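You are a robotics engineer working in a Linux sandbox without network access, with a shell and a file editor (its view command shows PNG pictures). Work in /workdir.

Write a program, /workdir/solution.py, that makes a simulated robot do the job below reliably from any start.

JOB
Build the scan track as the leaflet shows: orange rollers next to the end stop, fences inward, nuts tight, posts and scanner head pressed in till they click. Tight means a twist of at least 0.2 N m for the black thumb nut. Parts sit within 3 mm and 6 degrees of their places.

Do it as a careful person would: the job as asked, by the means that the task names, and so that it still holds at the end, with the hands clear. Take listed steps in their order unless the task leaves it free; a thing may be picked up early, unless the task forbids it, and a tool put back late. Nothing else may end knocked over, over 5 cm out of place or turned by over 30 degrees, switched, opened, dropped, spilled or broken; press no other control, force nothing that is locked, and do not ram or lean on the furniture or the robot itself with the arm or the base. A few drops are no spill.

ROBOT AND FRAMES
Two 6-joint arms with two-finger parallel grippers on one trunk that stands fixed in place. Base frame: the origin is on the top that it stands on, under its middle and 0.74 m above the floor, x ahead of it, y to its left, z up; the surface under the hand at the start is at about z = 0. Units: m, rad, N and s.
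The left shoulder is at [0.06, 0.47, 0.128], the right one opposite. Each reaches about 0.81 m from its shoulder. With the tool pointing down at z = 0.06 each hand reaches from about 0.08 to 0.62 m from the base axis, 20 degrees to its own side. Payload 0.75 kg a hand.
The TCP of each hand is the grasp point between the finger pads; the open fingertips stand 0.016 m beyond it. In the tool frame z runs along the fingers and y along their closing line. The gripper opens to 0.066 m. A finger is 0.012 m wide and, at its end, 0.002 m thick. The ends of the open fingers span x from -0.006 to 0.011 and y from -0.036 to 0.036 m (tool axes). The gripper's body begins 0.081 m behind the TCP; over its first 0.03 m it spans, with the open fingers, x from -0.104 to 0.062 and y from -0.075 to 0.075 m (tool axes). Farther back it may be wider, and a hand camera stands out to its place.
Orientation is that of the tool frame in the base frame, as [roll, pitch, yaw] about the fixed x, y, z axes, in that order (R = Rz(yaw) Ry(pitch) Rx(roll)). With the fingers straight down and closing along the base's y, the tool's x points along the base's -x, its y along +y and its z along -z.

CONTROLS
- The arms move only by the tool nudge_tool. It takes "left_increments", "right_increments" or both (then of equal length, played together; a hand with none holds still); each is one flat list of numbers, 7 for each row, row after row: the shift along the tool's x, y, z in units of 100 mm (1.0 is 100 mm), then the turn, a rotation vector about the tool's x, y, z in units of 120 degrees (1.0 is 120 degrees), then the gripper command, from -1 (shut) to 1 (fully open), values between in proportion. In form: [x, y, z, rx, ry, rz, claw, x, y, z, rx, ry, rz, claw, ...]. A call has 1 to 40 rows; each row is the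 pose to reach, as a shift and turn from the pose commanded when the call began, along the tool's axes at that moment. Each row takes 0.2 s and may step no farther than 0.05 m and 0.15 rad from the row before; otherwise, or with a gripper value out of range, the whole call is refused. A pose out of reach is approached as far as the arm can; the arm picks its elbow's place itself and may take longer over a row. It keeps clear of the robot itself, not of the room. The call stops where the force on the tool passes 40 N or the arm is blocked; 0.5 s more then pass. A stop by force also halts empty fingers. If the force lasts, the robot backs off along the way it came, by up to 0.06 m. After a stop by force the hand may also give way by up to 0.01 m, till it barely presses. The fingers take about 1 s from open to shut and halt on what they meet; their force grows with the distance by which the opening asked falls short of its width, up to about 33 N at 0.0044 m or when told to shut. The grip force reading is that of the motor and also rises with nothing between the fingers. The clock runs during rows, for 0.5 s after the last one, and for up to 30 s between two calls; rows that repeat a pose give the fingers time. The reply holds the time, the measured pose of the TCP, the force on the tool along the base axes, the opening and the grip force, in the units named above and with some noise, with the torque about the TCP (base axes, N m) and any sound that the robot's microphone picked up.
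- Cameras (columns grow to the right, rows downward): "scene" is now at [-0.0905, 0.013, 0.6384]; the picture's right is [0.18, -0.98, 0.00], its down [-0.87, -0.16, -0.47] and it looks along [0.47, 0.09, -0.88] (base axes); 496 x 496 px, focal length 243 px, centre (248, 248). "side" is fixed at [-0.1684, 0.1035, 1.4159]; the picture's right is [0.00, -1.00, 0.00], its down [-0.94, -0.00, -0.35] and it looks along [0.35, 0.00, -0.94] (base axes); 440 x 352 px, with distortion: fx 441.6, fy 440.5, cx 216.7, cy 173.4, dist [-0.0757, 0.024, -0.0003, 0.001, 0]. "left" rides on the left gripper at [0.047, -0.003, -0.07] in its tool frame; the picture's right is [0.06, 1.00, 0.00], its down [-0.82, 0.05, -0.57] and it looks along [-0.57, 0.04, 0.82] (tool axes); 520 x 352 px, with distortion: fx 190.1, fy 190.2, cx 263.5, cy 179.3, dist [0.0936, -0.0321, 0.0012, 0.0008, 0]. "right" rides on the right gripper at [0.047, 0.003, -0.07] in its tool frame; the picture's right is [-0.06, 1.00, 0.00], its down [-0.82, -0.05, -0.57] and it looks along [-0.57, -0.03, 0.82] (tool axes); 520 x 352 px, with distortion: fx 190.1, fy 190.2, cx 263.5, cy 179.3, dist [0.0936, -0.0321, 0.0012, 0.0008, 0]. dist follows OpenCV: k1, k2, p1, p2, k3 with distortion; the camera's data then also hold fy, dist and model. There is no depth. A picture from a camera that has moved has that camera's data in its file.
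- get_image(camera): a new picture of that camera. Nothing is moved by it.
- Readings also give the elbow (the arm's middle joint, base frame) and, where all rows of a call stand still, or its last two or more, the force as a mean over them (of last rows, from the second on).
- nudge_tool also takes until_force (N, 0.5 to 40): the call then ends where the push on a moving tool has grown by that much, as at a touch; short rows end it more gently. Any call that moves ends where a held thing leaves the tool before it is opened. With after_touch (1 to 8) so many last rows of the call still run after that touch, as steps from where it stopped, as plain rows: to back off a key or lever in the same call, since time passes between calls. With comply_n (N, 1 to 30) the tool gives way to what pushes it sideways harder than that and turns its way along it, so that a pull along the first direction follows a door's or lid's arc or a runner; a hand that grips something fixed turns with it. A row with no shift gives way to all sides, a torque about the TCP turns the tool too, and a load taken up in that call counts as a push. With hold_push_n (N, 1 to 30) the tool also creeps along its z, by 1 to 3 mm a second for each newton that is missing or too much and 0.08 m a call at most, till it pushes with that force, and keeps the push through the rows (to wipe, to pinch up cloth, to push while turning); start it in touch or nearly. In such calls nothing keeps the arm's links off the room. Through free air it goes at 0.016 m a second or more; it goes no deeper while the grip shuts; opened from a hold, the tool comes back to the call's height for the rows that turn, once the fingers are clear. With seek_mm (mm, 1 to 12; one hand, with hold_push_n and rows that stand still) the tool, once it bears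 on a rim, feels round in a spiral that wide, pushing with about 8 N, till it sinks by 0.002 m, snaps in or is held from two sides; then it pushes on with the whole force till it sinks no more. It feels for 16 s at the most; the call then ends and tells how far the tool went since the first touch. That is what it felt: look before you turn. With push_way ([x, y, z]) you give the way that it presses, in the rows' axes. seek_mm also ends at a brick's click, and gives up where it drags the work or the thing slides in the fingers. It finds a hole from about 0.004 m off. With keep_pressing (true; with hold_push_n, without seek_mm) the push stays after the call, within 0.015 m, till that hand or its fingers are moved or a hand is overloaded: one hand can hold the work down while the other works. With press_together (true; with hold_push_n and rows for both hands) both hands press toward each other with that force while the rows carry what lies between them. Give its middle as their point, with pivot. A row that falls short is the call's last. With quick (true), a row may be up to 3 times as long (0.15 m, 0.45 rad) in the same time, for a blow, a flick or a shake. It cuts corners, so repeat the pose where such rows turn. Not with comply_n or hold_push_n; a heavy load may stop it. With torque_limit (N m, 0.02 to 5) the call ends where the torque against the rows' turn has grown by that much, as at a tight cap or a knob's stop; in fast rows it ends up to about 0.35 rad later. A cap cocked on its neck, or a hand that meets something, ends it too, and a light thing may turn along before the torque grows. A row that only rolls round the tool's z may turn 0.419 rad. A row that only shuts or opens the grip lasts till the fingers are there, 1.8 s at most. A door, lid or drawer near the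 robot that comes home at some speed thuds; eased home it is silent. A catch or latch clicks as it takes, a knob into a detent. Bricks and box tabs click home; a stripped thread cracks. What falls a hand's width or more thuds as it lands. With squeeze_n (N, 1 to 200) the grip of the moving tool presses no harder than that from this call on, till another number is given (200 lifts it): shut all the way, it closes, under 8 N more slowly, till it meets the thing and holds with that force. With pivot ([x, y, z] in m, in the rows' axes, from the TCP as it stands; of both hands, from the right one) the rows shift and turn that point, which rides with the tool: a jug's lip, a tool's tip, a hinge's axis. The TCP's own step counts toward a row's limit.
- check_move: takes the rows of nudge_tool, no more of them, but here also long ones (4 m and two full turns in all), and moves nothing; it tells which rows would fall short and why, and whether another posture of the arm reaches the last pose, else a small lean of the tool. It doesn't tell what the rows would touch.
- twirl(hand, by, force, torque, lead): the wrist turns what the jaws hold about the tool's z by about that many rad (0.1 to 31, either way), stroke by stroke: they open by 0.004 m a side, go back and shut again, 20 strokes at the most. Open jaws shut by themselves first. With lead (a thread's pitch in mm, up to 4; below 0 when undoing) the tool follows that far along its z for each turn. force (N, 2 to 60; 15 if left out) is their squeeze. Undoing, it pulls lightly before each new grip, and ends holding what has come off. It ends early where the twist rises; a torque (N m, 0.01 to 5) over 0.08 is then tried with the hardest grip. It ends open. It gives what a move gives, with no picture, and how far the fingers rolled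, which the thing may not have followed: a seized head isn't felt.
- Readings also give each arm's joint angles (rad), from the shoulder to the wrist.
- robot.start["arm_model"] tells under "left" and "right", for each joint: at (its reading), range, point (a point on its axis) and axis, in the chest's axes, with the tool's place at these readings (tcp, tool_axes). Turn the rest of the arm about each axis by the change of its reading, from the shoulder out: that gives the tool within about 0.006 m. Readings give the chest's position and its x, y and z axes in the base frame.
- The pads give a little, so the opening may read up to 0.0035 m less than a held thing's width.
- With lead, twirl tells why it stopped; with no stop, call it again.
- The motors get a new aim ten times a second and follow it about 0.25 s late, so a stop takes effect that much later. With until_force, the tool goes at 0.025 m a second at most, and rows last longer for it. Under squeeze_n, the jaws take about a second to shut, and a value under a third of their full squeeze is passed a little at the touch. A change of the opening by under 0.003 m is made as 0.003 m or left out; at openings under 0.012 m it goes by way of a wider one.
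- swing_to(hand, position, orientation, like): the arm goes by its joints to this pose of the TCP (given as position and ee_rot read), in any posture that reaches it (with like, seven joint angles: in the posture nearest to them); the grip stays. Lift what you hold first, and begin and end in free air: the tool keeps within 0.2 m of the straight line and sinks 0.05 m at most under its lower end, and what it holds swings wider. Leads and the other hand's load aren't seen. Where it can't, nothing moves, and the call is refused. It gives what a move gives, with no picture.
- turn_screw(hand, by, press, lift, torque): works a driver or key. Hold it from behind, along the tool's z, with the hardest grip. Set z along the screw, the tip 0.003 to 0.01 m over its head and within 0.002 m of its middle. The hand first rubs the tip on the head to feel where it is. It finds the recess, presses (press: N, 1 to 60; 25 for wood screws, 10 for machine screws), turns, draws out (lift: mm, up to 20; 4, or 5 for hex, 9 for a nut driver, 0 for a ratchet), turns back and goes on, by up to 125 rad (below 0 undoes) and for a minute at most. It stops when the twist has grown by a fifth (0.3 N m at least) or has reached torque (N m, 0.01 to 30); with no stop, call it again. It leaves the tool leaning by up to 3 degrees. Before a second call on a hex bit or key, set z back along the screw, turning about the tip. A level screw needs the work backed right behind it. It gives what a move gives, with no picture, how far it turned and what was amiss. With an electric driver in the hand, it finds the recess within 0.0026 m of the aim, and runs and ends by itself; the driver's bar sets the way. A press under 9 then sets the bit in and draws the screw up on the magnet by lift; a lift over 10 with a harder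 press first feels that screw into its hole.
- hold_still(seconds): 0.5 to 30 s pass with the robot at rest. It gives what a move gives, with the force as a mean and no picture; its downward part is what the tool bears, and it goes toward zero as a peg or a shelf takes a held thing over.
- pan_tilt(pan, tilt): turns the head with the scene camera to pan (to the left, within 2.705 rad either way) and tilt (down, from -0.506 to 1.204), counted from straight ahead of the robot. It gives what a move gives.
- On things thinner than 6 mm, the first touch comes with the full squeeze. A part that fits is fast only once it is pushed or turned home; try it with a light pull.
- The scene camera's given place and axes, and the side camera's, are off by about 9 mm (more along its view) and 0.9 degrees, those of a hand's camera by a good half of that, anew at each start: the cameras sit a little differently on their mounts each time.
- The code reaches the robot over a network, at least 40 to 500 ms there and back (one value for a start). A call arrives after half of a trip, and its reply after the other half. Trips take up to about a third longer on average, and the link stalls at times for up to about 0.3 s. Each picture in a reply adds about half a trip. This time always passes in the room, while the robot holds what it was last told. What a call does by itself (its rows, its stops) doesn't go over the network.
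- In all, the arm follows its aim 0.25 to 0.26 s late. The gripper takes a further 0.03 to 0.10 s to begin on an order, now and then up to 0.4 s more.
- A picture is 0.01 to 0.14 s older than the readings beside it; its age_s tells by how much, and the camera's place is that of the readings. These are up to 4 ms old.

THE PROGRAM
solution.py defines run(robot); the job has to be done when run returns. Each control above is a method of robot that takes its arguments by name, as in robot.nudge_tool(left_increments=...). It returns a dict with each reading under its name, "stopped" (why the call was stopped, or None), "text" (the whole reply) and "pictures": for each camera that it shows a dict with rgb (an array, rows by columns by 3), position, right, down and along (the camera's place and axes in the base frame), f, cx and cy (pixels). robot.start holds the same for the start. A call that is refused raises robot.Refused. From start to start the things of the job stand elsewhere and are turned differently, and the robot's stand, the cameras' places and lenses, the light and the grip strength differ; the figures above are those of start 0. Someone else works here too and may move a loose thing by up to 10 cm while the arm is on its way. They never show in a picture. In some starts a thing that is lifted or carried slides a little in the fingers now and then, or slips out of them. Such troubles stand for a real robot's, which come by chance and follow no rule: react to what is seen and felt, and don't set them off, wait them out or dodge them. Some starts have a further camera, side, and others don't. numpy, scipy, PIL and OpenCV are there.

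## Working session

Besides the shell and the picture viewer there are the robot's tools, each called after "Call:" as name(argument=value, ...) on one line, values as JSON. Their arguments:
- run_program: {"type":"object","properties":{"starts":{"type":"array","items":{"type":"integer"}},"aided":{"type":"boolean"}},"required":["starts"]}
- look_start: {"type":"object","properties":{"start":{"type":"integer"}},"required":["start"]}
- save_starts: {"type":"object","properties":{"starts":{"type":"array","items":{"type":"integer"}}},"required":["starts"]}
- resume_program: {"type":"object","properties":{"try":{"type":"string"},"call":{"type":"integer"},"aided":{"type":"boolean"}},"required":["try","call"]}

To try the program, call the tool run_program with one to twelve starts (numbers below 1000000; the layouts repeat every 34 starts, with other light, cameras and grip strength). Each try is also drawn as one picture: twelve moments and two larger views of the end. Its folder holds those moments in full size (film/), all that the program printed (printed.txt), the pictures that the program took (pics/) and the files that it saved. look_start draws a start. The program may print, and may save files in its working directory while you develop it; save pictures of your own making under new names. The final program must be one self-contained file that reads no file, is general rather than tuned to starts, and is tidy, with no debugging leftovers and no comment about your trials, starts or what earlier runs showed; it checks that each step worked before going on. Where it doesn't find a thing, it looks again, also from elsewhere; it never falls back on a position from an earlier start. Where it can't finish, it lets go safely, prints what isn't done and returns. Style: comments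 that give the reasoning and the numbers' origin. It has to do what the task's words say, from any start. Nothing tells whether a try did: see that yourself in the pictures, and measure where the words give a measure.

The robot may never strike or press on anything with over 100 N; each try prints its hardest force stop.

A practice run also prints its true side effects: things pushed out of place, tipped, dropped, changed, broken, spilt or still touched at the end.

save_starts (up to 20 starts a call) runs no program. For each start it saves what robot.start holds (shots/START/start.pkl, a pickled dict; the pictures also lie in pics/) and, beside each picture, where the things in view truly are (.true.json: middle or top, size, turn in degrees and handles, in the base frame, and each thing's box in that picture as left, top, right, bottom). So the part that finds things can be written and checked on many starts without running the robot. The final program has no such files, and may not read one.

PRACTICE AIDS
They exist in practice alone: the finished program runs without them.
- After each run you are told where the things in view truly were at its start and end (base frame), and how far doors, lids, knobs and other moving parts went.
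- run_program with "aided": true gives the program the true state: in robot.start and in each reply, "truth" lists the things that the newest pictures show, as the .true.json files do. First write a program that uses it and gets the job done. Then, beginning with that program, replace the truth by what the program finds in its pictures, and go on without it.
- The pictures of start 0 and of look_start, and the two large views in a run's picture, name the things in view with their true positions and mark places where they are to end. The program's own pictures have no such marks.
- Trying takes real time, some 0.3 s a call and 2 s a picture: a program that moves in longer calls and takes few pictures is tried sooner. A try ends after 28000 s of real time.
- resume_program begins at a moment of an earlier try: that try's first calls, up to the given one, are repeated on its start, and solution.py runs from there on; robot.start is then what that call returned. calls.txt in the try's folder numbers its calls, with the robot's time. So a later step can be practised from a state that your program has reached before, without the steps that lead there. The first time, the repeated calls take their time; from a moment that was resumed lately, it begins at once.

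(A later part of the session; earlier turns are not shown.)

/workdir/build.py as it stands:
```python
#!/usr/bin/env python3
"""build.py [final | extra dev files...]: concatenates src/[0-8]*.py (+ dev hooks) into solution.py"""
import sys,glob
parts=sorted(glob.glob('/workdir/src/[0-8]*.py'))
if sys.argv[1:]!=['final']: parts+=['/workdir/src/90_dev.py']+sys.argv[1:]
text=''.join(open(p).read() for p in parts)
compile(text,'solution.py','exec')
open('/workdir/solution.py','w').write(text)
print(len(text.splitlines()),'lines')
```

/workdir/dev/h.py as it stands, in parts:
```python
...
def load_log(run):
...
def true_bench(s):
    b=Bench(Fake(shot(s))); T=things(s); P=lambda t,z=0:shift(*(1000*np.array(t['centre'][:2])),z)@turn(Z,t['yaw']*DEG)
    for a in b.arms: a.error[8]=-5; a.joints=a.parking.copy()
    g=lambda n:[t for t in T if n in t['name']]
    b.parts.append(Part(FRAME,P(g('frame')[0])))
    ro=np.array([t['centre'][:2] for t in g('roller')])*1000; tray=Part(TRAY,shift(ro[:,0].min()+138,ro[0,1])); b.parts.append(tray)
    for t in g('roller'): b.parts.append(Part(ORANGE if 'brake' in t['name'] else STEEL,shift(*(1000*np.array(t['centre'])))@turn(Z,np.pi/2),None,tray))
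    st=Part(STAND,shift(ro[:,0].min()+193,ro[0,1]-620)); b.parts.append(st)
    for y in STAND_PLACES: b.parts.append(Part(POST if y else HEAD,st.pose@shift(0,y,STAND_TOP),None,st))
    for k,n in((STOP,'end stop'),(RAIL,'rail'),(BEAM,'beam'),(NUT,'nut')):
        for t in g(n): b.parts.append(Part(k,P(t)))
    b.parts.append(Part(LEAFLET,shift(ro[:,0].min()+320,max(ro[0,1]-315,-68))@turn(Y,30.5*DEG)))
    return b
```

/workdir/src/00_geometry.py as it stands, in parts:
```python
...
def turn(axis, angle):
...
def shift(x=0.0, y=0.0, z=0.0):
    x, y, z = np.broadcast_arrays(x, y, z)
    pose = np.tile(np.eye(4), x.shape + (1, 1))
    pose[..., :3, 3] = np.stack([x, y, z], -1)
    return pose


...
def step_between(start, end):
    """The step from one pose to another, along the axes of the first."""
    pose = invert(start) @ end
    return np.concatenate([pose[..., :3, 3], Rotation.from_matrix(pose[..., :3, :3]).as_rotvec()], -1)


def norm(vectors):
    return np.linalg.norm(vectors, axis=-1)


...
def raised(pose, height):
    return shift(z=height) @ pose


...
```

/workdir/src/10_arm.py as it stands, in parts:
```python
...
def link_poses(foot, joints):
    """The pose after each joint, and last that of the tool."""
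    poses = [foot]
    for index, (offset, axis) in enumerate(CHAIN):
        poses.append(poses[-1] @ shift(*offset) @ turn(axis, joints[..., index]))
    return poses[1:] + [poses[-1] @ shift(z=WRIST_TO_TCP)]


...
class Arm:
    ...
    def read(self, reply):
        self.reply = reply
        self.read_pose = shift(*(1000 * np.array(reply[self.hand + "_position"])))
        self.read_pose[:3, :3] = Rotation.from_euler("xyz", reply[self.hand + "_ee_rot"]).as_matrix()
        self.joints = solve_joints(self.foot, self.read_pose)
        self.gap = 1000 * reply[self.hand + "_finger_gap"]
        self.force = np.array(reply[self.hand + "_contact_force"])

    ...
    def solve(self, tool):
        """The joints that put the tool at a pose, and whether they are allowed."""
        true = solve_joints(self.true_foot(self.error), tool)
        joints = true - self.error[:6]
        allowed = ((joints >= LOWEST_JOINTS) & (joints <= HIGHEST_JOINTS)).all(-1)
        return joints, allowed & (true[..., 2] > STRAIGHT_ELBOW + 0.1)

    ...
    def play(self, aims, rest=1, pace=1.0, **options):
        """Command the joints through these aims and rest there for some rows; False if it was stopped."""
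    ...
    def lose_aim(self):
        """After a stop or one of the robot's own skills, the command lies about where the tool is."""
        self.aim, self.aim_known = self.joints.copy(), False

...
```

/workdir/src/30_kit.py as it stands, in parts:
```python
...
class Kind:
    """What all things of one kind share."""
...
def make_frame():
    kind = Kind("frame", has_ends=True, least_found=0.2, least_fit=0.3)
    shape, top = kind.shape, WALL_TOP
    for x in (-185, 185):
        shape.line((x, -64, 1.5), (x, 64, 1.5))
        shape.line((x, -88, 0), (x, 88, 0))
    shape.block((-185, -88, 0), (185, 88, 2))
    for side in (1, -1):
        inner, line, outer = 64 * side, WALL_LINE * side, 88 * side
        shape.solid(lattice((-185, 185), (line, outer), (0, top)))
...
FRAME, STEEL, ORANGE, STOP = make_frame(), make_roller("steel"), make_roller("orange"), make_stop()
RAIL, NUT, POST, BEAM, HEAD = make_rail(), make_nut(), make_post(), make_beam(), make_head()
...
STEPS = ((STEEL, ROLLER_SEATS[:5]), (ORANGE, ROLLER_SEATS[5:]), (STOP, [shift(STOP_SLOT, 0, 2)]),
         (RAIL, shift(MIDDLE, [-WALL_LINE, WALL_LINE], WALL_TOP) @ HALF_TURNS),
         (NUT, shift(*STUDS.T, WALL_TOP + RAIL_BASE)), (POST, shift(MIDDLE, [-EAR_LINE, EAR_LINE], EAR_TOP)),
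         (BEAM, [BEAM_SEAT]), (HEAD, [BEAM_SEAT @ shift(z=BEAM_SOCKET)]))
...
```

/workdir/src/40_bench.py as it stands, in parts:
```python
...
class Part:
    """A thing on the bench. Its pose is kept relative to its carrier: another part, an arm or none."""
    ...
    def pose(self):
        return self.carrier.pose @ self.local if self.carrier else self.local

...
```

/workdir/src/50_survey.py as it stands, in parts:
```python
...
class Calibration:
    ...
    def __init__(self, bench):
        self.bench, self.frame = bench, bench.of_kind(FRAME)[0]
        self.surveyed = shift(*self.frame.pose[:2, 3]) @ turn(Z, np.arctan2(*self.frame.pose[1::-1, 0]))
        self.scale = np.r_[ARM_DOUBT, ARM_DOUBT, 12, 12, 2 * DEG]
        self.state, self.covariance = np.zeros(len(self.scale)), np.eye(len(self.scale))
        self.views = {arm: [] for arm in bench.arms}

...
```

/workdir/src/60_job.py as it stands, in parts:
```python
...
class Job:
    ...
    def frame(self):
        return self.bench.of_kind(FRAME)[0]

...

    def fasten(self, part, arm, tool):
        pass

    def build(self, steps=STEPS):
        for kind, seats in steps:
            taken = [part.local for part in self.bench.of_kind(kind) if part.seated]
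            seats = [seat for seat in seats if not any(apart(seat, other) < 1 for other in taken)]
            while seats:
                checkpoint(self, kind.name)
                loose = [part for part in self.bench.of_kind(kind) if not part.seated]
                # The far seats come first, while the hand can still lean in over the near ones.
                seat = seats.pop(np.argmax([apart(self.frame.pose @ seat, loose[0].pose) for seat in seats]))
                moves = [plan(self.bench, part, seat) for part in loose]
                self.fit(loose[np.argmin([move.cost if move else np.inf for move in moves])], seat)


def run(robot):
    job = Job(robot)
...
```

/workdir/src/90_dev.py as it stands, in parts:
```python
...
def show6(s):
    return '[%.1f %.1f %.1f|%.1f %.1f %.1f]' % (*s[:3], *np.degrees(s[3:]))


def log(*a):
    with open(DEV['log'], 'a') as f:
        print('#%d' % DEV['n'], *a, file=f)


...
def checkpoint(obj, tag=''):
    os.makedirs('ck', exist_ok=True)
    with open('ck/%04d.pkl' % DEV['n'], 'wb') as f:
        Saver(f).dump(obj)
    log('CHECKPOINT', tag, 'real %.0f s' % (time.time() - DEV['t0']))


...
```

```bash
cd /workdir; ls; ls runs; ls view; ls runs/010_start2 runs/010_start2/film; tail -40 runs/010_start2/dev.log
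```

```text
build.py
dev
pics
runs
shots
solution.py
src
start0
tools
view
003_start0
004_start0
005_start0
006_start16
006_start5
006_start8
007_start0
008_start0
009_start0
009_start19
009_start2
009_start23
010_start0
010_start2
a.png
b.png
c.png
d.png
m0.png
m1.png
m2.png
runs/010_start2:
calls.txt
ck
dbg
dev.log
film
film.png
log.pkl
pics
printed.txt
solution.py

runs/010_start2/film:
00_0s.png
01_24s.png
02_43s.png
03_72s.png
04_100s.png
05_120s.png
06_144s.png
07_183s.png
08_227s.png
09_287s.png
10_337s.png
11_396s.png
#232   down 8.0 [-0.08  0.25  7.6 ] [ 0.6  0.  -0.7]
#233   down 2.0 [0.25 0.34 2.5 ] [0.5 0.8 1. ]
#234   down -4.0 [0.93 1.3  1.23] [-2.1 -4.1 10.1]
#239   fit frame (331.3 -47.0 -0.8|yaw -98.0 tilt 0.2) moved [-0.3 0.2 -0.3|0.0 -0.0 -0.0] sd [0.1 0.2 0.2|0.1 0.1 0.1] score 0.52 col 0.18 n 257
#239   fit rail (258.3 -22.4 42.0|yaw -98.1 tilt 0.4) moved [0.8 0.2 2.6|0.6 -0.1 -0.2] sd [1.5 0.2 1.2|0.5 0.5 0.1] score 0.60 col 0.88 n 317
#239 RESULT rail left 1.2 [0.8 0.2 2.6|0.6 -0.1 -0.2]
#239 CHECKPOINT rail real 333 s
#239 PLAN rail right cost 17.5 final False (569.1 -56.7 25.9|yaw 95.1 tilt 153.2) (141.0 -155.0 26.0|yaw -90.0 tilt 155.0)
#241   fit rail (565.6 -38.3 -1.9|yaw -89.6 tilt 1.0) moved [1.6 5.0 -1.9|1.0 0.4 -0.1] sd [0.5 0.1 0.9|0.4 0.3 0.1] score 0.58 col 0.85 n 396
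#242   pick 30 [ 0.5   0.3  -1.92] [-3.4 -3.7  1.2]
#243   pick 10 [-0.57 -0.3  -2.61] [-5.7 -4.3 -0.2]
#245   pick 0 [1.05 1.2  0.96] [0.  0.3 1. ]
#246   closed 5.6 24.2 [4.3 1.5 -1.5|-0.3 0.7 0.1] [-2.5 -2.   1.6]
#247   lifted 5.6 [ 1.6  0.5 -4.3]
#248 STOPPED nudge_tool stopped in row 7 (right hand): the held thing left the tool; the commanded pose is now the measured one
#248 TEXT nudge_tool heard: thud | stopped in row 7 (right hand): the held thing left the tool; the commanded pose is now the measured one
#248 Traceback (most recent call last):
  File "solution.py", line 1583, in run
    globals().get('experiment', _run)(robot)
    ~~~~~~~~~~~~~~~~~~~~~~~~~~~~~~~~~^^^^^^^
  File "solution.py", line 1460, in run
    job.build(STEPS[:4])
    ~~~~~~~~~^^^^^^^^^^^
  File "solution.py", line 1452, in build
    self.fit(loose[np.argmin([move.cost if move else np.inf for move in moves])], seat)
    ~~~~~~~~^^^^^^^^^^^^^^^^^^^^^^^^^^^^^^^^^^^^^^^^^^^^^^^^^^^^^^^^^^^^^^^^^^^^^^^^^^^
  File "solution.py", line 1425, in fit
    goal, tool = self.sight_seat(part, move)
                 ~~~~~~~~~~~~~~~^^^^^^^^^^^^
  File "solution.py", line 1388, in sight_seat
    self.bench.travel(arm, arm.solve(raised(move.goal @ move.drop, lift_from(kind, move.carrier)))[0])
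    ~~~~~~~~~~~~~~~~~^^^^^^^^^^^^^^^^^^^^^^^^^^^^^^^^^^^^^^^^^^^^^^^^^^^^^^^^^^^^^^^^^^^^^^^^^^^^^^^^^
  File "solution.py", line 1049, in travel
    arm.sweep(self.route(arm, goal))
    ~~~~~~~~~^^^^^^^^^^^^^^^^^^^^^^^
  File "solution.py", line 260, in sweep
    raise Trouble(f"the {self.hand} arm was stopped on its way: {self.reply['stopped']}")
<run_path>.Trouble: the right arm was stopped on its way: stopped in row 7 (right hand): the held thing left the tool; the commanded pose is now the measured one

#248 END real 347 s
```

View /workdir/start0/pics/000_scene.png

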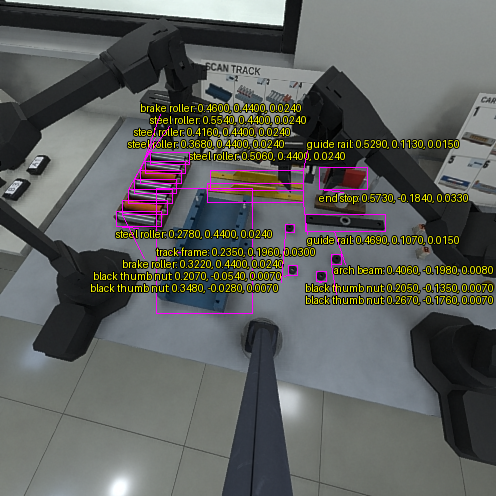

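```bash
cd /workdir; ls runs/010_start2/dbg | tail -5; cat runs/010_start2/printed.txt | tail -30; tail -12 runs/010_start2/calls.txt; python3 - <<'E'
import sys; sys.path.insert(0,'dev')
from h import *
L=load_log('010_start2')
for n in (245,246,247,248):
    print(n,L[n][0]); r=L[n][2]; print(r['text'])
print(np.array(L[248][1]['right_increments']).reshape(-1,7))
E
```

```text
0228_frame_0.jpg
0228_rail_0.jpg
0239_frame_0.jpg
0239_rail_0.jpg
0241_rail_0.jpg
~~~~~~~~^^^^^^^^^^^^^^^^^^^^^^^^^^^^^^^^^^^^^^^^^^^^^^^^^^^^^^^^^^^^^^^^^^^^^^^^^^^^^^^^^
  File "solution.py", line 1049, in travel
    arm.sweep(self.route(arm, goal))
    ~~~~~~~~~^^^^^^^^^^^^^^^^^^^^^^^
  File "solution.py", line 260, in sweep
    raise Trouble(f"the {self.hand} arm was stopped on its way: {self.reply['stopped']}")
<run_path>.Trouble: the right arm was stopped on its way: stopped in row 7 (right hand): the held thing left the tool; the commanded pose is now the measured one

237 376.4 s nudge_tool
238 377.8 s nudge_tool
239 377.9 s get_image
240 384.9 s nudge_tool
241 385.0 s get_image
242 387.2 s nudge_tool
243 388.4 s nudge_tool
244 389.4 s nudge_tool
245 390.5 s nudge_tool
246 391.7 s nudge_tool
247 392.9 s nudge_tool
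248 395.6 s nudge_tool
245 nudge_tool
t: 390.5
left_position: [0.3433, 0.5585, 0.2462]
left_ee_rot: [-3.14, 0.009, -2.841]
left_contact_force: [-0.4, -0.1, -0.6]
left_torque: [-0.02, 0.02, 0.03]
left_finger_gap: 0.0659
left_finger_force: 0.0
left_joint angles: [-0.305, -0.211, 0.0, 1.742, 0.002, 1.602, -0.005]
left_elbow: [0.056, 0.4691, 0.4339]
right_position: [0.5745, -0.0633, 0.0287]
right_ee_rot: [2.958, -0.431, 1.595]
right_contact_force: [0.0, 0.3, 1.0]
right_torque: [-0.05, 0.07, 0.05]
right_finger_gap: 0.0218
right_finger_force: 0.0
right_joint angles: [0.593, 0.976, 0.0, 0.728, 0.29, 1.058, 2.084]
right_elbow: [0.294, -0.313, 0.2471]
right joints allow a turn about the tool's z of: [0.873, -5.061]
chest position: [-0.0001, -0.0, 0.1281]
chest axes: [[1.0, 0.0, 0.0], [0.0, 1.0, 0.0], [0.0, 0.0, 1.0]]
head pan, tilt: [0.098, 1.002]
246 nudge_tool
t: 391.7
left_position: [0.3433, 0.5585, 0.2462]
left_ee_rot: [-3.14, 0.009, -2.841]
left_contact_force: [0.3, 0.3, 0.0]
left_mean force: [0.34, 0.01, -0.28]
left_torque: [-0.02, 0.0, 0.04]
left_finger_gap: 0.0659
left_finger_force: 0.1
left_joint angles: [-0.305, -0.211, 0.0, 1.742, 0.002, 1.602, -0.005]
left_elbow: [0.056, 0.4691, 0.4339]
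right_position: [0.5743, -0.0612, 0.0311]
right_ee_rot: [2.958, -0.442, 1.597]
right_contact_force: [-2.5, -2.0, 1.6]
right_mean force: [-2.22, -2.45, 2.6]
right_torque: [0.1, 0.06, 0.07]
right_finger_gap: 0.0056
right_finger_force: 24.2
right_joint angles: [0.593, 0.976, 0.0, 0.723, 0.298, 1.059, 2.082]
right_elbow: [0.2941, -0.3121, 0.247]
right joints allow a turn about the tool's z of: [0.873, -5.061]
chest position: [-0.0001, -0.0, 0.1281]
chest axes: [[1.0, 0.0, 0.0], [0.0, 1.0, 0.0], [0.0, 0.0, 1.0]]
head pan, tilt: [0.098, 1.002]
247 nudge_tool
t: 392.9
left_position: [0.3433, 0.5585, 0.2462]
left_ee_rot: [-3.14, 0.009, -2.841]
left_contact_force: [0.0, -0.4, 0.5]
left_torque: [-0.02, 0.02, 0.02]
left_finger_gap: 0.0659
left_finger_force: 0.1
left_joint angles: [-0.305, -0.211, 0.0, 1.742, 0.002, 1.602, -0.005]
left_elbow: [0.056, 0.4691, 0.4339]
right_position: [0.5709, -0.0623, 0.0408]
right_ee_rot: [2.979, -0.426, 1.592]
right_contact_force: [1.6, 0.5, -4.3]
right_torque: [0.0, -0.03, 0.03]
right_finger_gap: 0.0056
right_finger_force: 24.0
right_joint angles: [0.595, 0.972, 0.0, 0.691, 0.288, 1.117, 2.101]
right_elbow: [0.293, -0.3121, 0.2481]
right joints allow a turn about the tool's z of: [0.873, -5.061]
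chest position: [-0.0001, -0.0, 0.1281]
chest axes: [[1.0, 0.0, 0.0], [0.0, 1.0, 0.0], [0.0, 0.0, 1.0]]
head pan, tilt: [0.098, 1.002]
248 nudge_tool
t: 395.6
left_position: [0.3432, 0.5585, 0.2462]
left_ee_rot: [-3.14, 0.009, -2.841]
left_contact_force: [-0.1, 0.5, -0.3]
left_torque: [-0.04, 0.01, 0.01]
left_finger_gap: 0.0659
left_finger_force: 0.1
left_joint angles: [-0.305, -0.211, 0.0, 1.742, 0.002, 1.602, -0.005]
left_elbow: [0.056, 0.4691, 0.4339]
right_position: [0.5416, -0.0496, 0.2053]
right_ee_rot: [2.789, -0.443, 1.846]
right_contact_force: [-1.2, -1.1, -0.9]
right_torque: [0.0, -0.02, 0.01]
right_finger_gap: 0.0
right_finger_force: 19.0
right_joint angles: [0.639, 0.785, 0.0, 0.525, 0.265, 1.337, 2.014]
right_elbow: [0.264, -0.318, 0.298]
right joints allow a turn about the tool's z of: [1.047, -5.061]
chest position: [-0.0001, -0.0, 0.1281]
chest axes: [[1.0, 0.0, 0.0], [0.0, 1.0, 0.0], [0.0, 0.0, 1.0]]
head pan, tilt: [0.098, 1.002]
heard: thud
stopped in row 7 (right hand): the held thing left the tool; the commanded pose is now the measured one
[[ 0.18  0.1  -0.34 -0.01  0.01 -0.   -1.  ]
 [ 0.35  0.17 -0.68 -0.03  0.03 -0.01 -1.  ]
 [ 0.5   0.22 -1.04 -0.04  0.04 -0.01 -1.  ]
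 [ 0.64  0.25 -1.4  -0.06  0.05 -0.02 -1.  ]
 [ 0.64  0.25 -1.4  -0.06  0.05 -0.02 -1.  ]
 [ 0.71  0.04 -1.38 -0.04  0.04 -0.08 -1.  ]
 [ 0.78 -0.18 -1.37 -0.02  0.02 -0.14 -1.  ]
 [ 0.83 -0.39 -1.36 -0.    0.01 -0.2  -1.  ]
 [ 0.87 -0.61 -1.37  0.02 -0.   -0.26 -1.  ]
 [ 0.91 -0.83 -1.38  0.04 -0.01 -0.32 -1.  ]
 [ 0.93 -1.04 -1.4   0.07 -0.02 -0.39 -1.  ]
 [ 0.94 -1.26 -1.43  0.09 -0.03 -0.45 -1.  ]
 [ 0.94 -1.47 -1.46  0.11 -0.04 -0.51 -1.  ]
 [ 0.93 -1.68 -1.5   0.14 -0.04 -0.57 -1.  ]
 [ 0.9  -1.88 -1.55  0.17 -0.04 -0.63 -1.  ]
 [ 0.87 -2.08 -1.6   0.19 -0.04 -0.69 -1.  ]
 [ 0.84 -2.28 -1.66  0.22 -0.04 -0.75 -1.  ]
 [ 0.79 -2.46 -1.73  0.25 -0.04 -0.81 -1.  ]
 [ 0.73 -2.64 -1.8   0.29 -0.03 -0.87 -1.  ]
 [ 0.67 -2.82 -1.87  0.32 -0.03 -0.93 -1.  ]
 [ 0.59 -2.98 -1.95  0.35 -0.02 -0.99 -1.  ]
 [ 0.52 -3.14 -2.04  0.39 -0.01 -1.05 -1.  ]
 [ 0.43 -3.29 -2.13  0.42  0.01 -1.1  -1.  ]
 [ 0.34 -3.43 -2.22  0.46  0.02 -1.15 -1.  ]
 [ 0.24 -3.56 -2.31  0.5   0.04 -1.2  -1.  ]
 [ 0.14 -3.68 -2.41  0.55  0.07 -1.25 -1.  ]
 [ 0.04 -3.79 -2.51  0.59  0.09 -1.3  -1.  ]
 [-0.07 -3.89 -2.61  0.64  0.12 -1.34 -1.  ]
 [-0.07 -3.89 -2.61  0.64  0.12 -1.34 -1.  ]
 [-0.18 -3.95 -2.21  0.64  0.12 -1.34 -1.  ]
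 [-0.33 -4.03 -1.83  0.64  0.12 -1.35 -1.  ]
 [-0.52 -4.11 -1.49  0.64  0.12 -1.35 -1.  ]
 [-0.74 -4.2  -1.18  0.64  0.12 -1.35 -1.  ]
 [-0.74 -4.2  -1.18  0.64  0.12 -1.35 -1.  ]]
```

View /workdir/runs/010_start2/film.png

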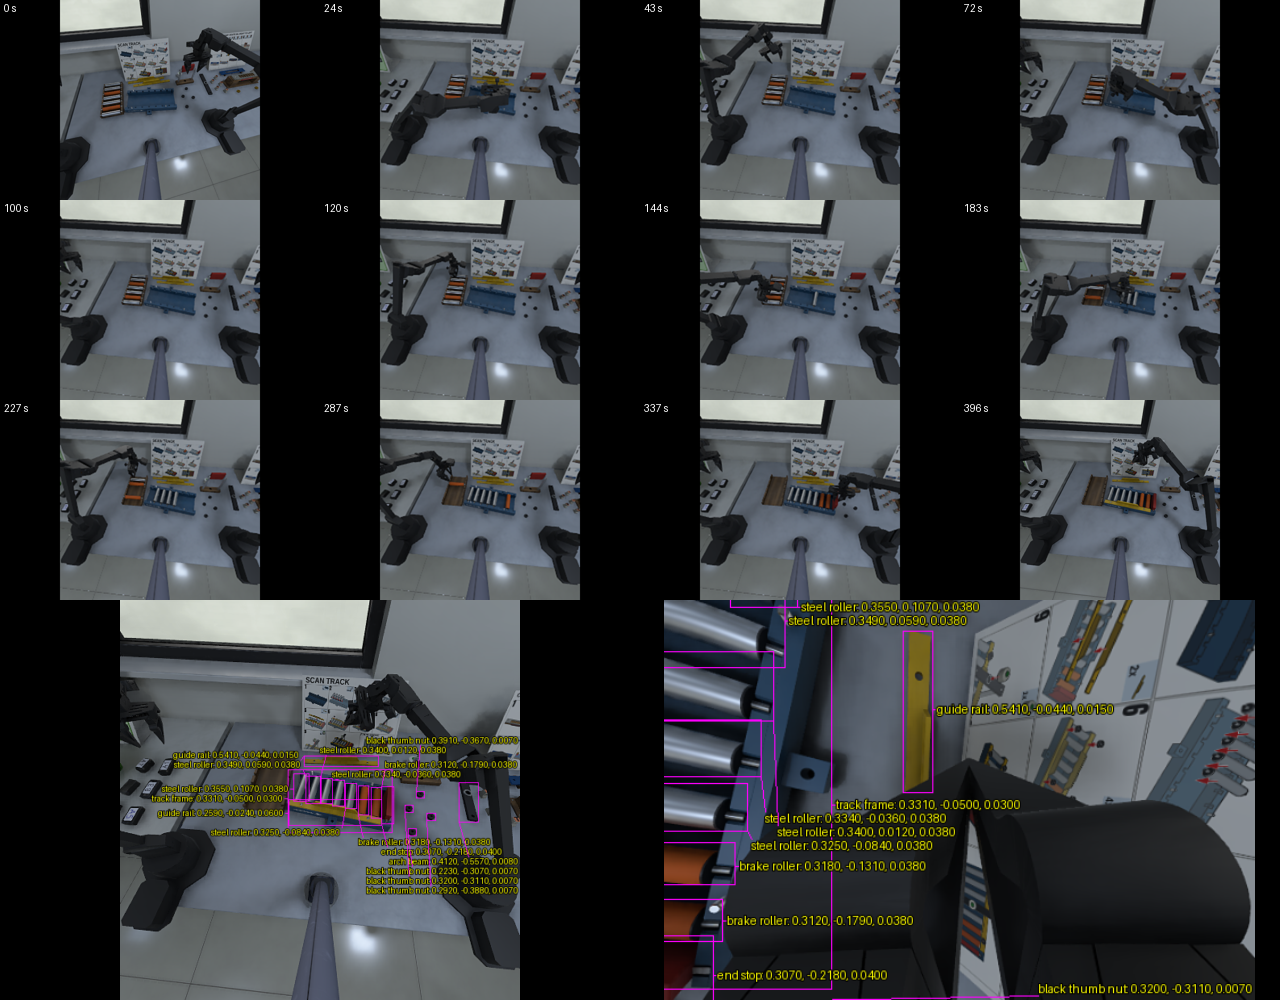

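```bash
cd /workdir; ls runs/010_start0/dbg | head -20; python3 - <<'E'
import cv2,glob,numpy as np
fs=sorted(glob.glob('/workdir/runs/010_start0/dbg/*frame*'))[:16]
ims=[cv2.resize(cv2.imread(f),(520,352),interpolation=cv2.INTER_AREA) for f in fs[:12]]
cv2.imwrite('/workdir/view/a.png',np.vstack([np.hstack(ims[i:i+3]) for i in range(0,12,3)]))
E
```

```text
0008_frame_0.jpg
0010_frame_0.jpg
0012_frame_0.jpg
0014_frame_0.jpg
0016_frame_0.jpg
0018_frame_0.jpg
0020_frame_0.jpg
0022_frame_0.jpg
0025_frame_0.jpg
0027_frame_0.jpg
0029_frame_0.jpg
0031_frame_0.jpg
0033_frame_0.jpg
0035_frame_0.jpg
0037_frame_0.jpg
0039_frame_0.jpg
0042_frame_0.jpg
0046_roller_0.jpg
0054_frame_0.jpg
0054_roller_0.jpg
```

View /workdir/view/a.png

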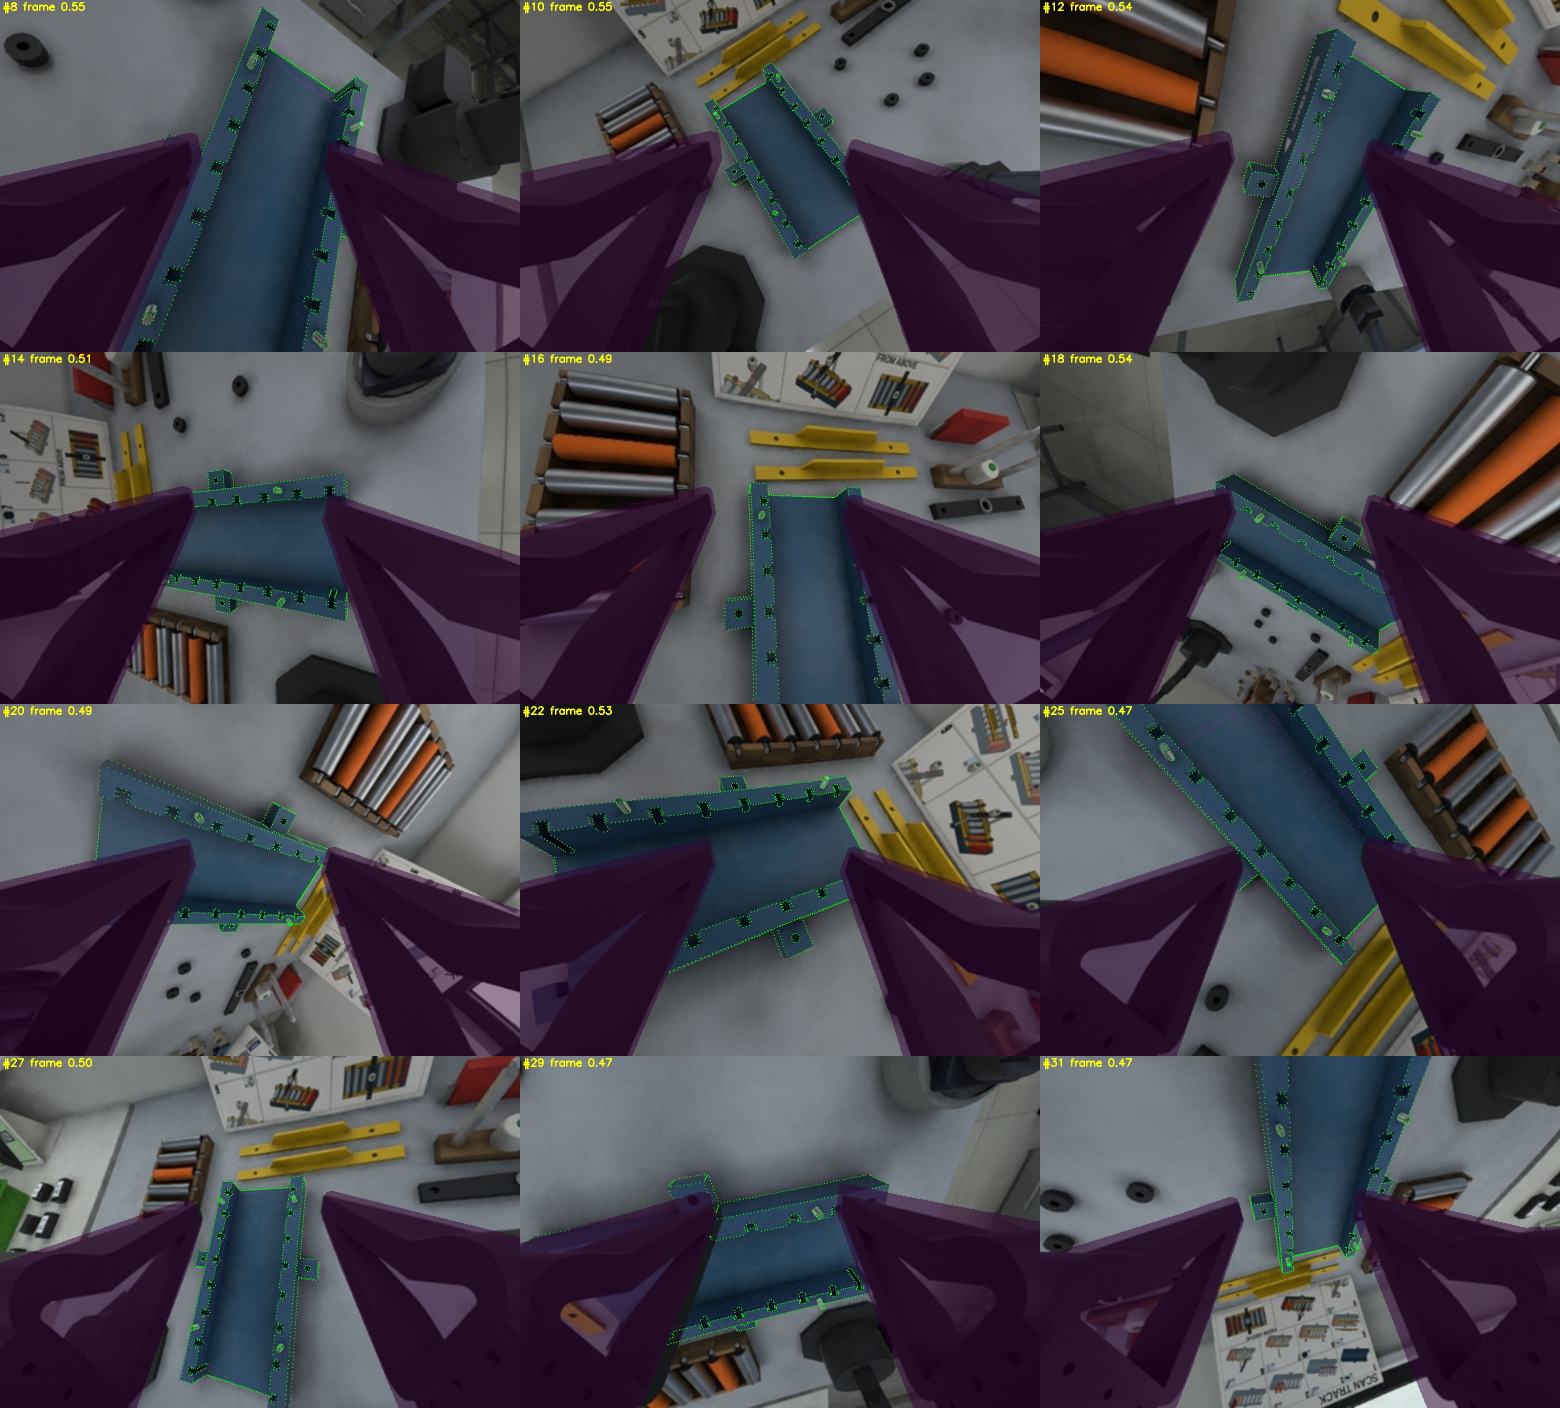

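```bash
cd /workdir; python3 - <<'E'
import re
def sub(p,a,b):
    s=open(p).read(); assert s.count(a)==1,(p,a,s.count(a)); open(p,'w').write(s.replace(a,b))
sub('src/30_kit.py','kind = Kind("frame", has_ends=True, least_found=0.2, least_fit=0.3)','kind = Kind("frame", has_ends=True, rests=[shift(z=5)], least_found=0.2, least_fit=0.3)      # on 5 mm feet')
sub('src/50_survey.py','turn(Z, np.arctan2(*self.frame.pose[1::-1, 0]))','turn(Z, np.arctan2(*self.frame.pose[1::-1, 0])) @ FRAME.rests[0]')
sub('dev/h.py',"a.error[8]=-5; ","")
sub('dev/h.py',"Part(FRAME,P(g('frame')[0]))","Part(FRAME,P(g('frame')[0],5))")
sub('src/60_job.py','''    def fasten(self, part, arm, tool):
        pass
''','''    def fasten(self, part, arm, tool):
        checkpoint((self, part, arm, tool), 'fasten')
        if part.kind is NUT:
            for _ in range(3):
                arm.read(self.robot.twirl(hand=arm.hand, by=31, force=15, torque=0.3, lead=1.0))
                log('  twirl', show6(step_between(tool, arm.pose)), arm.gap, arm.force)
                if 'tight' in arm.reply['text'] or 'rose' in arm.reply['text']:
                    break
            arm.lose_aim()
        if part.kind in (POST, HEAD):
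            here = link_poses(arm.foot, arm.joints)[-1]
            there = link_poses(arm.foot, arm.solve(raised(arm.pose, -1))[0])[-1]
            way = step_between(here, there)[:3]
            arm.play([arm.aim], rest=4, hold_push_n=26, seek_mm=3, push_way=(way / norm(way)).tolist())
            log('  pressed', show6(step_between(tool, arm.pose)), arm.gap, arm.force)
            arm.lose_aim()
''')
sub('src/60_job.py','job.build(STEPS[:4])','job.build()')
E
python3 build.py
```

```text
1601 lines
```

Call:
run_program(starts=[0,5,8])

```text
start 0: the program ran to its end; ended at 457 s after 269 calls; force stops 0; side effects: none; picture: runs/011_start0/film.png
truly, at the start (base frame, m): track frame middle [0.235, 0.196, 0.03], turned -180.0 degrees; steel roller middle [0.278, 0.44, 0.024], turned 180.0 degrees; steel roller middle [0.368, 0.44, 0.024], turned 0.0 degrees; steel roller middle [0.416, 0.44, 0.024], turned 180.0 degrees; steel roller middle [0.506, 0.44, 0.024], turned 0.0 degrees; steel roller middle [0.554, 0.44, 0.024], turned 180.0 degrees; brake roller middle [0.322, 0.44, 0.024], turned 0.0 degrees; brake roller middle [0.46, 0.44, 0.024], turned 0.0 degrees; end stop middle [0.573, -0.184, 0.033], turned -1.0 degrees; guide rail middle [0.469, 0.107, 0.015], turned -86.0 degrees; guide rail middle [0.529, 0.113, 0.015], turned -88.0 degrees; arch beam middle [0.406, -0.198, 0.008], turned -84.0 degrees; black thumb nut middle [0.207, -0.054, 0.007], turned -62.0 degrees; black thumb nut middle [0.205, -0.135, 0.007], turned 141.0 degrees; black thumb nut middle [0.348, -0.028, 0.007], turned 139.0 degrees; black thumb nut middle [0.267, -0.176, 0.007], turned 81.0 degrees
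truly, at the end (base frame, m): track frame middle [0.235, 0.196, 0.03], turned -180.0 degrees; steel roller middle [0.394, 0.196, 0.038], turned 0.0 degrees; steel roller middle [0.202, 0.197, 0.038], turned 180.0 degrees; steel roller middle [0.25, 0.196, 0.038], turned 0.0 degrees; steel roller middle [0.298, 0.196, 0.038], turned -180.0 degrees; steel roller middle [0.346, 0.197, 0.038], turned 0.0 degrees; brake roller middle [0.106, 0.197, 0.038], turned -180.0 degrees; brake roller middle [0.154, 0.196, 0.038], turned -180.0 degrees; end stop middle [0.065, 0.195, 0.04], turned 0.0 degrees; guide rail middle [0.25, 0.273, 0.06], turned -180.0 degrees; guide rail middle [0.249, 0.12, 0.06], turned 0.0 degrees; arch beam middle [0.406, -0.198, 0.008], turned -84.0 degrees; black thumb nut middle [0.256, 0.011, 0.007], turned -60.0 degrees; black thumb nut middle [0.205, -0.135, 0.007], turned 141.0 degrees; black thumb nut middle [0.348, -0.028, 0.007], turned 139.0 degrees; black thumb nut middle [0.267, -0.176, 0.007], turned 81.0 degrees
1474, in run
    job.build()
    ~~~~~~~~~^^
  File "solution.py", line 1466, in build
    self.fit(loose[np.argmin([move.cost if move else np.inf for move in moves])], seat)
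    ~~~~~~~~^^^^^^^^^^^^^^^^^^^^^^^^^^^^^^^^^^^^^^^^^^^^^^^^^^^^^^^^^^^^^^^^^^^^^^^^^^^
  File "solution.py", line 1424, in fit
    self.pick(part, move)
    ~~~~~~~~~^^^^^^^^^^^^
  File "solution.py", line 1378, in pick
    raise Trouble(f"the fingers missed the {kind.name}")
<run_path>.Trouble: the fingers missed the nut

start 5: the program ran to its end; ended at 447 s after 287 calls; force stops 0; side effects: none; picture: runs/011_start5/film.png
truly, at the start (base frame, m): track frame middle [0.35, 0.04, 0.03], turned -90.0 degrees; steel roller middle [0.278, 0.34, 0.024], turned 180.0 degrees; steel roller middle [0.368, 0.34, 0.024], turned 0.0 degrees; steel roller middle [0.416, 0.34, 0.024], turned 180.0 degrees; steel roller middle [0.506, 0.34, 0.024], turned 0.0 degrees; steel roller middle [0.554, 0.34, 0.024], turned 180.0 degrees; brake roller middle [0.322, 0.34, 0.024], turned 0.0 degrees; brake roller middle [0.46, 0.34, 0.024], turned 0.0 degrees; end stop middle [0.599, -0.375, 0.033], turned 15.0 degrees; guide rail middle [0.148, 0.118, 0.015], turned -90.0 degrees; guide rail middle [0.555, 0.055, 0.015], turned -89.0 degrees; arch beam middle [0.408, -0.332, 0.008], turned -86.0 degrees; black thumb nut middle [0.13, -0.139, 0.007], turned -37.0 degrees; black thumb nut middle [0.187, -0.291, 0.007], turned -126.0 degrees; black thumb nut middle [0.234, -0.213, 0.007], turned 111.0 degrees; black thumb nut middle [0.345, -0.185, 0.007], turned 26.0 degrees
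truly, at the end (base frame, m): track frame middle [0.35, 0.04, 0.03], turned -90.0 degrees; steel roller middle [0.35, 0.006, 0.038], turned -90.0 degrees; steel roller middle [0.35, 0.055, 0.038], turned 90.0 degrees; steel roller middle [0.35, 0.102, 0.038], turned 90.0 degrees; steel roller middle [0.349, 0.151, 0.038], turned -90.0 degrees; steel roller middle [0.35, 0.199, 0.038], turned 90.0 degrees; brake roller middle [0.349, -0.089, 0.038], turned -90.0 degrees; brake roller middle [0.35, -0.041, 0.038], turned 90.0 degrees; end stop middle [0.351, -0.129, 0.04], turned 90.0 degrees; guide rail middle [0.426, 0.054, 0.06], turned 90.0 degrees; guide rail middle [0.275, 0.054, 0.06], turned -90.0 degrees; arch beam middle [0.408, -0.332, 0.008], turned -86.0 degrees; black thumb nut middle [0.13, -0.139, 0.007], turned -37.0 degrees; black thumb nut middle [0.141, -0.055, 0.007], turned 163.0 degrees; black thumb nut middle [0.234, -0.213, 0.007], turned 111.0 degrees; black thumb nut middle [0.345, -0.185, 0.007], turned 26.0 degrees
 1423, in fit
    move = self.approach(part, seat)
  File "solution.py", line 1361, in approach
    self.bench.travel(arm, arm.solve(tool @ shift(z=-STAND_OFF))[0])
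    ~~~~~~~~~~~~~~~~~^^^^^^^^^^^^^^^^^^^^^^^^^^^^^^^^^^^^^^^^^^^^^^^
  File "solution.py", line 1049, in travel
    arm.sweep(self.route(arm, goal))
              ~~~~~~~~~~^^^^^^^^^^^
  File "solution.py", line 1040, in route
    raise Trouble(f"no clear way for the {arm.hand} arm")
<run_path>.Trouble: no clear way for the left arm

start 8: the program ran to its end; ended at 1408 s after 526 calls; force stops 0; side effects: none; picture: runs/011_start8/film.png
truly, at the start (base frame, m): track frame middle [0.233, -0.047, 0.03], turned -94.0 degrees; steel roller middle [0.178, 0.24, 0.024], turned -180.0 degrees; steel roller middle [0.268, 0.24, 0.024], turned 0.0 degrees; steel roller middle [0.316, 0.24, 0.024], turned -180.0 degrees; steel roller middle [0.406, 0.24, 0.024], turned 0.0 degrees; steel roller middle [0.454, 0.24, 0.024], turned -180.0 degrees; brake roller middle [0.222, 0.24, 0.024], turned 0.0 degrees; brake roller middle [0.36, 0.24, 0.024], turned 0.0 degrees; end stop middle [0.498, -0.404, 0.033], turned 64.0 degrees; guide rail middle [0.406, -0.061, 0.015], turned -93.0 degrees; guide rail middle [0.462, -0.03, 0.015], turned -91.0 degrees; arch beam middle [0.343, -0.537, 0.008], turned -177.0 degrees; black thumb nut middle [0.024, -0.299, 0.007], turned 82.0 degrees; black thumb nut middle [0.135, -0.293, 0.007], turned -162.0 degrees; black thumb nut middle [0.213, -0.3, 0.007], turned -171.0 degrees; black thumb nut middle [0.305, -0.349, 0.007], turned 102.0 degrees
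truly, at the end (base frame, m): track frame middle [0.233, -0.047, 0.03], turned -94.0 degrees; steel roller middle [0.246, 0.113, 0.038], turned 86.0 degrees; steel roller middle [0.242, 0.063, 0.038], turned 86.0 degrees; steel roller middle [0.238, 0.016, 0.038], turned -94.0 degrees; steel roller middle [0.229, -0.08, 0.038], turned 86.0 degrees; steel roller middle [0.233, -0.031, 0.038], turned -94.0 degrees; brake roller middle [0.225, -0.127, 0.038], turned 86.0 degrees; brake roller middle [0.223, -0.175, 0.038], turned -94.0 degrees; end stop middle [0.22, -0.215, 0.04], turned 86.0 degrees; guide rail middle [0.159, -0.025, 0.06], turned -94.0 degrees; guide rail middle [0.309, -0.038, 0.06], turned 86.0 degrees; arch beam middle [0.258, -0.033, 0.083], turned 176.0 degrees; black thumb nut middle [0.149, -0.146, 0.065], turned 59.0 degrees; black thumb nut middle [0.318, 0.082, 0.062], turned 79.0 degrees; black thumb nut middle [0.3, -0.157, 0.061], turned -26.0 degrees; black thumb nut middle [0.167, 0.094, 0.059], turned -3.0 degrees
```

```bash
cd /workdir; grep -n "CHECKPOINT nut" runs/011_start*/dev.log | head; echo; sed -n '/CHECKPOINT nut/,$p' runs/011_start0/dev.log | cut -c1-220 | head -30; echo; sed -n '/CHECKPOINT nut/,$p' runs/011_start8/dev.log | cut -c1-420 | head -48
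```

```text
runs/011_start0/dev.log:232:#262 CHECKPOINT nut real 374 s
runs/011_start5/dev.log:238:#265 CHECKPOINT nut real 352 s
runs/011_start8/dev.log:239:#269 CHECKPOINT nut real 371 s
runs/011_start8/dev.log:277:#315 CHECKPOINT nut real 652 s
runs/011_start8/dev.log:328:#383 CHECKPOINT nut real 936 s
runs/011_start8/dev.log:352:#408 CHECKPOINT nut real 1094 s

#262 CHECKPOINT nut real 374 s
#262 PLAN nut left cost 0.5 final True (202.5 -54.9 17.9|yaw 3.9 tilt 180.0) (366.3 271.3 68.0|yaw 165.3 tilt 179.9)
#264   fit nut (203.7 -55.3 -1.4|yaw 63.9 tilt 0.3) moved [0.2 -1.3 -1.3|0.2 0.2 -0.0] sd [0.2 0.3 0.9|0.7 0.6 2.5] score 0.57 col 0.59 n 101
#266   pick 30 [-0.82  0.52 -1.79] [-0.7  2.  -1.9]
#267   pick 10 [ 0.49 -0.23 -0.28] [-0.3 -0.1  1.8]
#268   pick 0 [ 0.79 -0.79  1.31] [ 0.1 -1.4  1.3]
#269   closed 0.0 25.9 [0.6 0.5 -0.4|0.0 0.2 0.1] [0.  0.7 1.3]
#269 Traceback (most recent call last):
  File "solution.py", line 1597, in run
    globals().get('experiment', _run)(robot)
    ~~~~~~~~~~~~~~~~~~~~~~~~~~~~~~~~~^^^^^^^
  File "solution.py", line 1474, in run
    job.build()
    ~~~~~~~~~^^
  File "solution.py", line 1466, in build
    self.fit(loose[np.argmin([move.cost if move else np.inf for move in moves])], seat)
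    ~~~~~~~~^^^^^^^^^^^^^^^^^^^^^^^^^^^^^^^^^^^^^^^^^^^^^^^^^^^^^^^^^^^^^^^^^^^^^^^^^^^
  File "solution.py", line 1424, in fit
    self.pick(part, move)
    ~~~~~~~~~^^^^^^^^^^^^
  File "solution.py", line 1378, in pick
    raise Trouble(f"the fingers missed the {kind.name}")
<run_path>.Trouble: the fingers missed the nut

#269 END real 383 s

#269 CHECKPOINT nut real 371 s
#269 PLAN nut right cost 10.7 final False (138.1 -292.3 18.1|yaw 157.5 tilt 170.0) (375.0 25.0 18.0|yaw -90.0 tilt 170.0)
#271   fit nut (138.7 -291.3 -0.9|yaw -172.5 tilt 0.2) moved [-0.8 -0.9 -0.9|0.1 0.2 -0.0] sd [0.5 0.4 1.0|0.7 0.7 2.5] score 0.53 col 1.00 n 92
#273   pick 30 [2.5  5.37 6.69] [0.5 1.6 0.2]
#274   pick 10 [ 1.22 -0.04 -0.74] [ 0.5 -0.2  1.3]
#275   pick 0 [0.17 0.11 0.78] [-0.9  0.9  6.7]
#276   closed 25.0 32.7 [-0.3 0.2 -0.7|0.0 0.0 -0.1] [-2.6 -0.9 10.6]
#277   lifted 24.6 [-0.9 -0.6 -2.6]
#279   fit nut (374.1 27.3 20.0|yaw 89.2 tilt 3.1) moved [3.0 -0.6 -2.8|-0.1 -3.1 -0.0] sd [0.6 0.2 0.6|0.9 1.0 0.8] score 0.43 col 0.87 n 83
#280   over 11 [-1.49 -2.22 -6.81] [2.7 1.3 6.5|-0.4 1.0 -0.2]
#283   over 6 [-2.92 -2.8  -6.17] [3.2 2.7 5.8|-0.6 1.0 0.0]
#284   down 1.0 [ 0.03  1.09 -0.21] [3.5 5.9 0. ]
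#285   down -4.0 [ 1.12  0.56 -2.75] [-2.1 -2.   0.2]
#290   fit nut (377.5 24.0 -1.8|yaw -0.0 tilt 1.1) moved [2.5 -1.0 -1.8|1.1 0.1 -0.0] sd [0.2 0.6 1.0|1.1 1.1 1.5] score 0.56 col 1.00 n 97
#290 PLAN nut left cost 0.0 final True (377.5 23.7 16.2|yaw 90.0 tilt 178.9) (320.0 85.0 67.6|yaw 85.9 tilt 179.9)
#293   fit nut (377.6 21.3 -1.9|yaw -0.0 tilt 0.7) moved [0.1 -2.8 -0.1|-0.4 -0.1 -0.0] sd [0.2 0.3 0.9|0.6 0.6 2.5] score 0.60 col 0.21 n 100
#295   pick 30 [-0.58  0.44  0.07] [ 2.8 -3.2 -1. ]
#296   pick 10 [-0.23 -0.01 -1.41] [ 0.3 -0.8  1.1]
#297   pick 0 [ 0.49 -0.3   0.78] [ 0.6 -0.6  6.8]
#298   closed 24.6 33.4 [-0.4 0.1 -0.8|-0.1 0.2 0.0] [-2.6  2.7  4.5]
#299   lifted 24.6 [ 0.6 -0.1 -1.9]
#301   fit nut (323.1 82.8 85.9|yaw -93.6 tilt 2.9) moved [0.9 0.3 -1.4|0.3 -2.0 -0.0] sd [0.3 0.2 0.4|0.9 1.2 0.8] score 0.45 col 0.73 n 95
#301   fit frame (233.9 -44.6 4.7|yaw -94.2 tilt 0.2) moved [0.5 -0.4 0.1|-0.0 0.0 -0.1] sd [0.1 0.2 0.2|0.1 0.1 0.0] score 0.60 col 0.13 n 244
#302   over 19 [-0.71  0.35 -0.11] [0.3 -0.7 0.1|0.0 -0.1 -0.1]
#304   over 14 [-0.12  0.78 -0.82] [0.7 -0.1 0.8|0.1 0.2 0.0]
#305   down 9.0 [0.46 0.3  9.62] [-0.7 -0.9  0.4]
#306   down 4.7 [ 0.3  -1.44  6.14] [ 1.  -1.5  5.8]
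#307   down 0.3 [ 0.32 -1.47  6.06] [ 0.5 -1.3 12.3]
#307 CHECKPOINT fasten real 419 s
#308 TEXT twirl fingers rolled: 7.487 | strokes: 5
#308   twirl [-3.3 5.6 -0.7|1.2 0.5 134.8] 65.9 [-0.6  0.9  0.7]
#309 TEXT twirl fingers rolled: 1.641 | strokes: 3
#309   twirl [-3.1 -1.1 -1.0|3.0 0.7 135.6] 65.9 [-1.2  1.8 -1. ]
#310 TEXT twirl fingers rolled: 5.934 | strokes: 4
#310   twirl [-1.4 3.4 -4.6|2.1 0.8 115.4] 65.9 [-0.7  1.8 -0.8]
#315   fit frame (233.4 -43.9 4.8|yaw -94.2 tilt 0.2) moved [-0.6 -0.6 0.1|0.0 0.0 -0.1] sd [0.2 0.2 0.3|0.1 0.1 0.1] score 0.36 col 0.17 n 211
#315   fit nut (317.5 85.7 51.8|yaw -94.3 tilt 1.0) moved [-0.7 -1.8 1.7|-0.8 0.4 0.0] sd [0.3 0.4 1.3|1.3 1.2 1.5] score 0.57 col 0.42 n 88
#315 RESULT nut left 6.1 [-0.7 -1.8 1.7|-0.8 0.4 0.0]
#315 CHECKPOINT nut real 652 s
#315 PLAN nut right cost 11.6 final False (307.0 -347.0 18.0|yaw 149.6 tilt 170.0) (375.0 25.0 18.0|yaw -90.0 tilt 170.0)
#319   fit nut (308.3 -347.5 -1.1|yaw -150.4 tilt 0.3) moved [-0.9 1.1 -1.0|0.2 0.2 0.0] sd [0.3 0.5 1.0|0.7 0.7 2.5] score 0.49 col 0.92 n 94
#321   pick 30 [ 1.62 -0.34  1.05] [0.8 0.9 1.9]
#322   pick 10 [0.72 0.41 0.94] [0.5 0.  1.5]
#323   pick 0 [0.1  0.87 1.28] [-3.   0.9 13.6]
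#324   closed 25.0 33.0 [-0.1 -0.6 -1.2|0.0 -0.0 0.0] [-4.2 -1.  13.1]
#325   lifted 25.0 [-0.9 -0.5 -3.1]
#327   fit nut (376.1 28.3 24.5|yaw 90.2 tilt 3.2) moved [2.6 -0.6 -2.8|-0.0 -2.6 0.0] sd [0.6 0.2 0.6|0.9 1.0 0.8] score 0.45 col 0.88 n 86
#328   over 11 [-0.37 -2.26 -6.86] [2.9 0.2 6.5|-0.6 0.6 -0.4]
```

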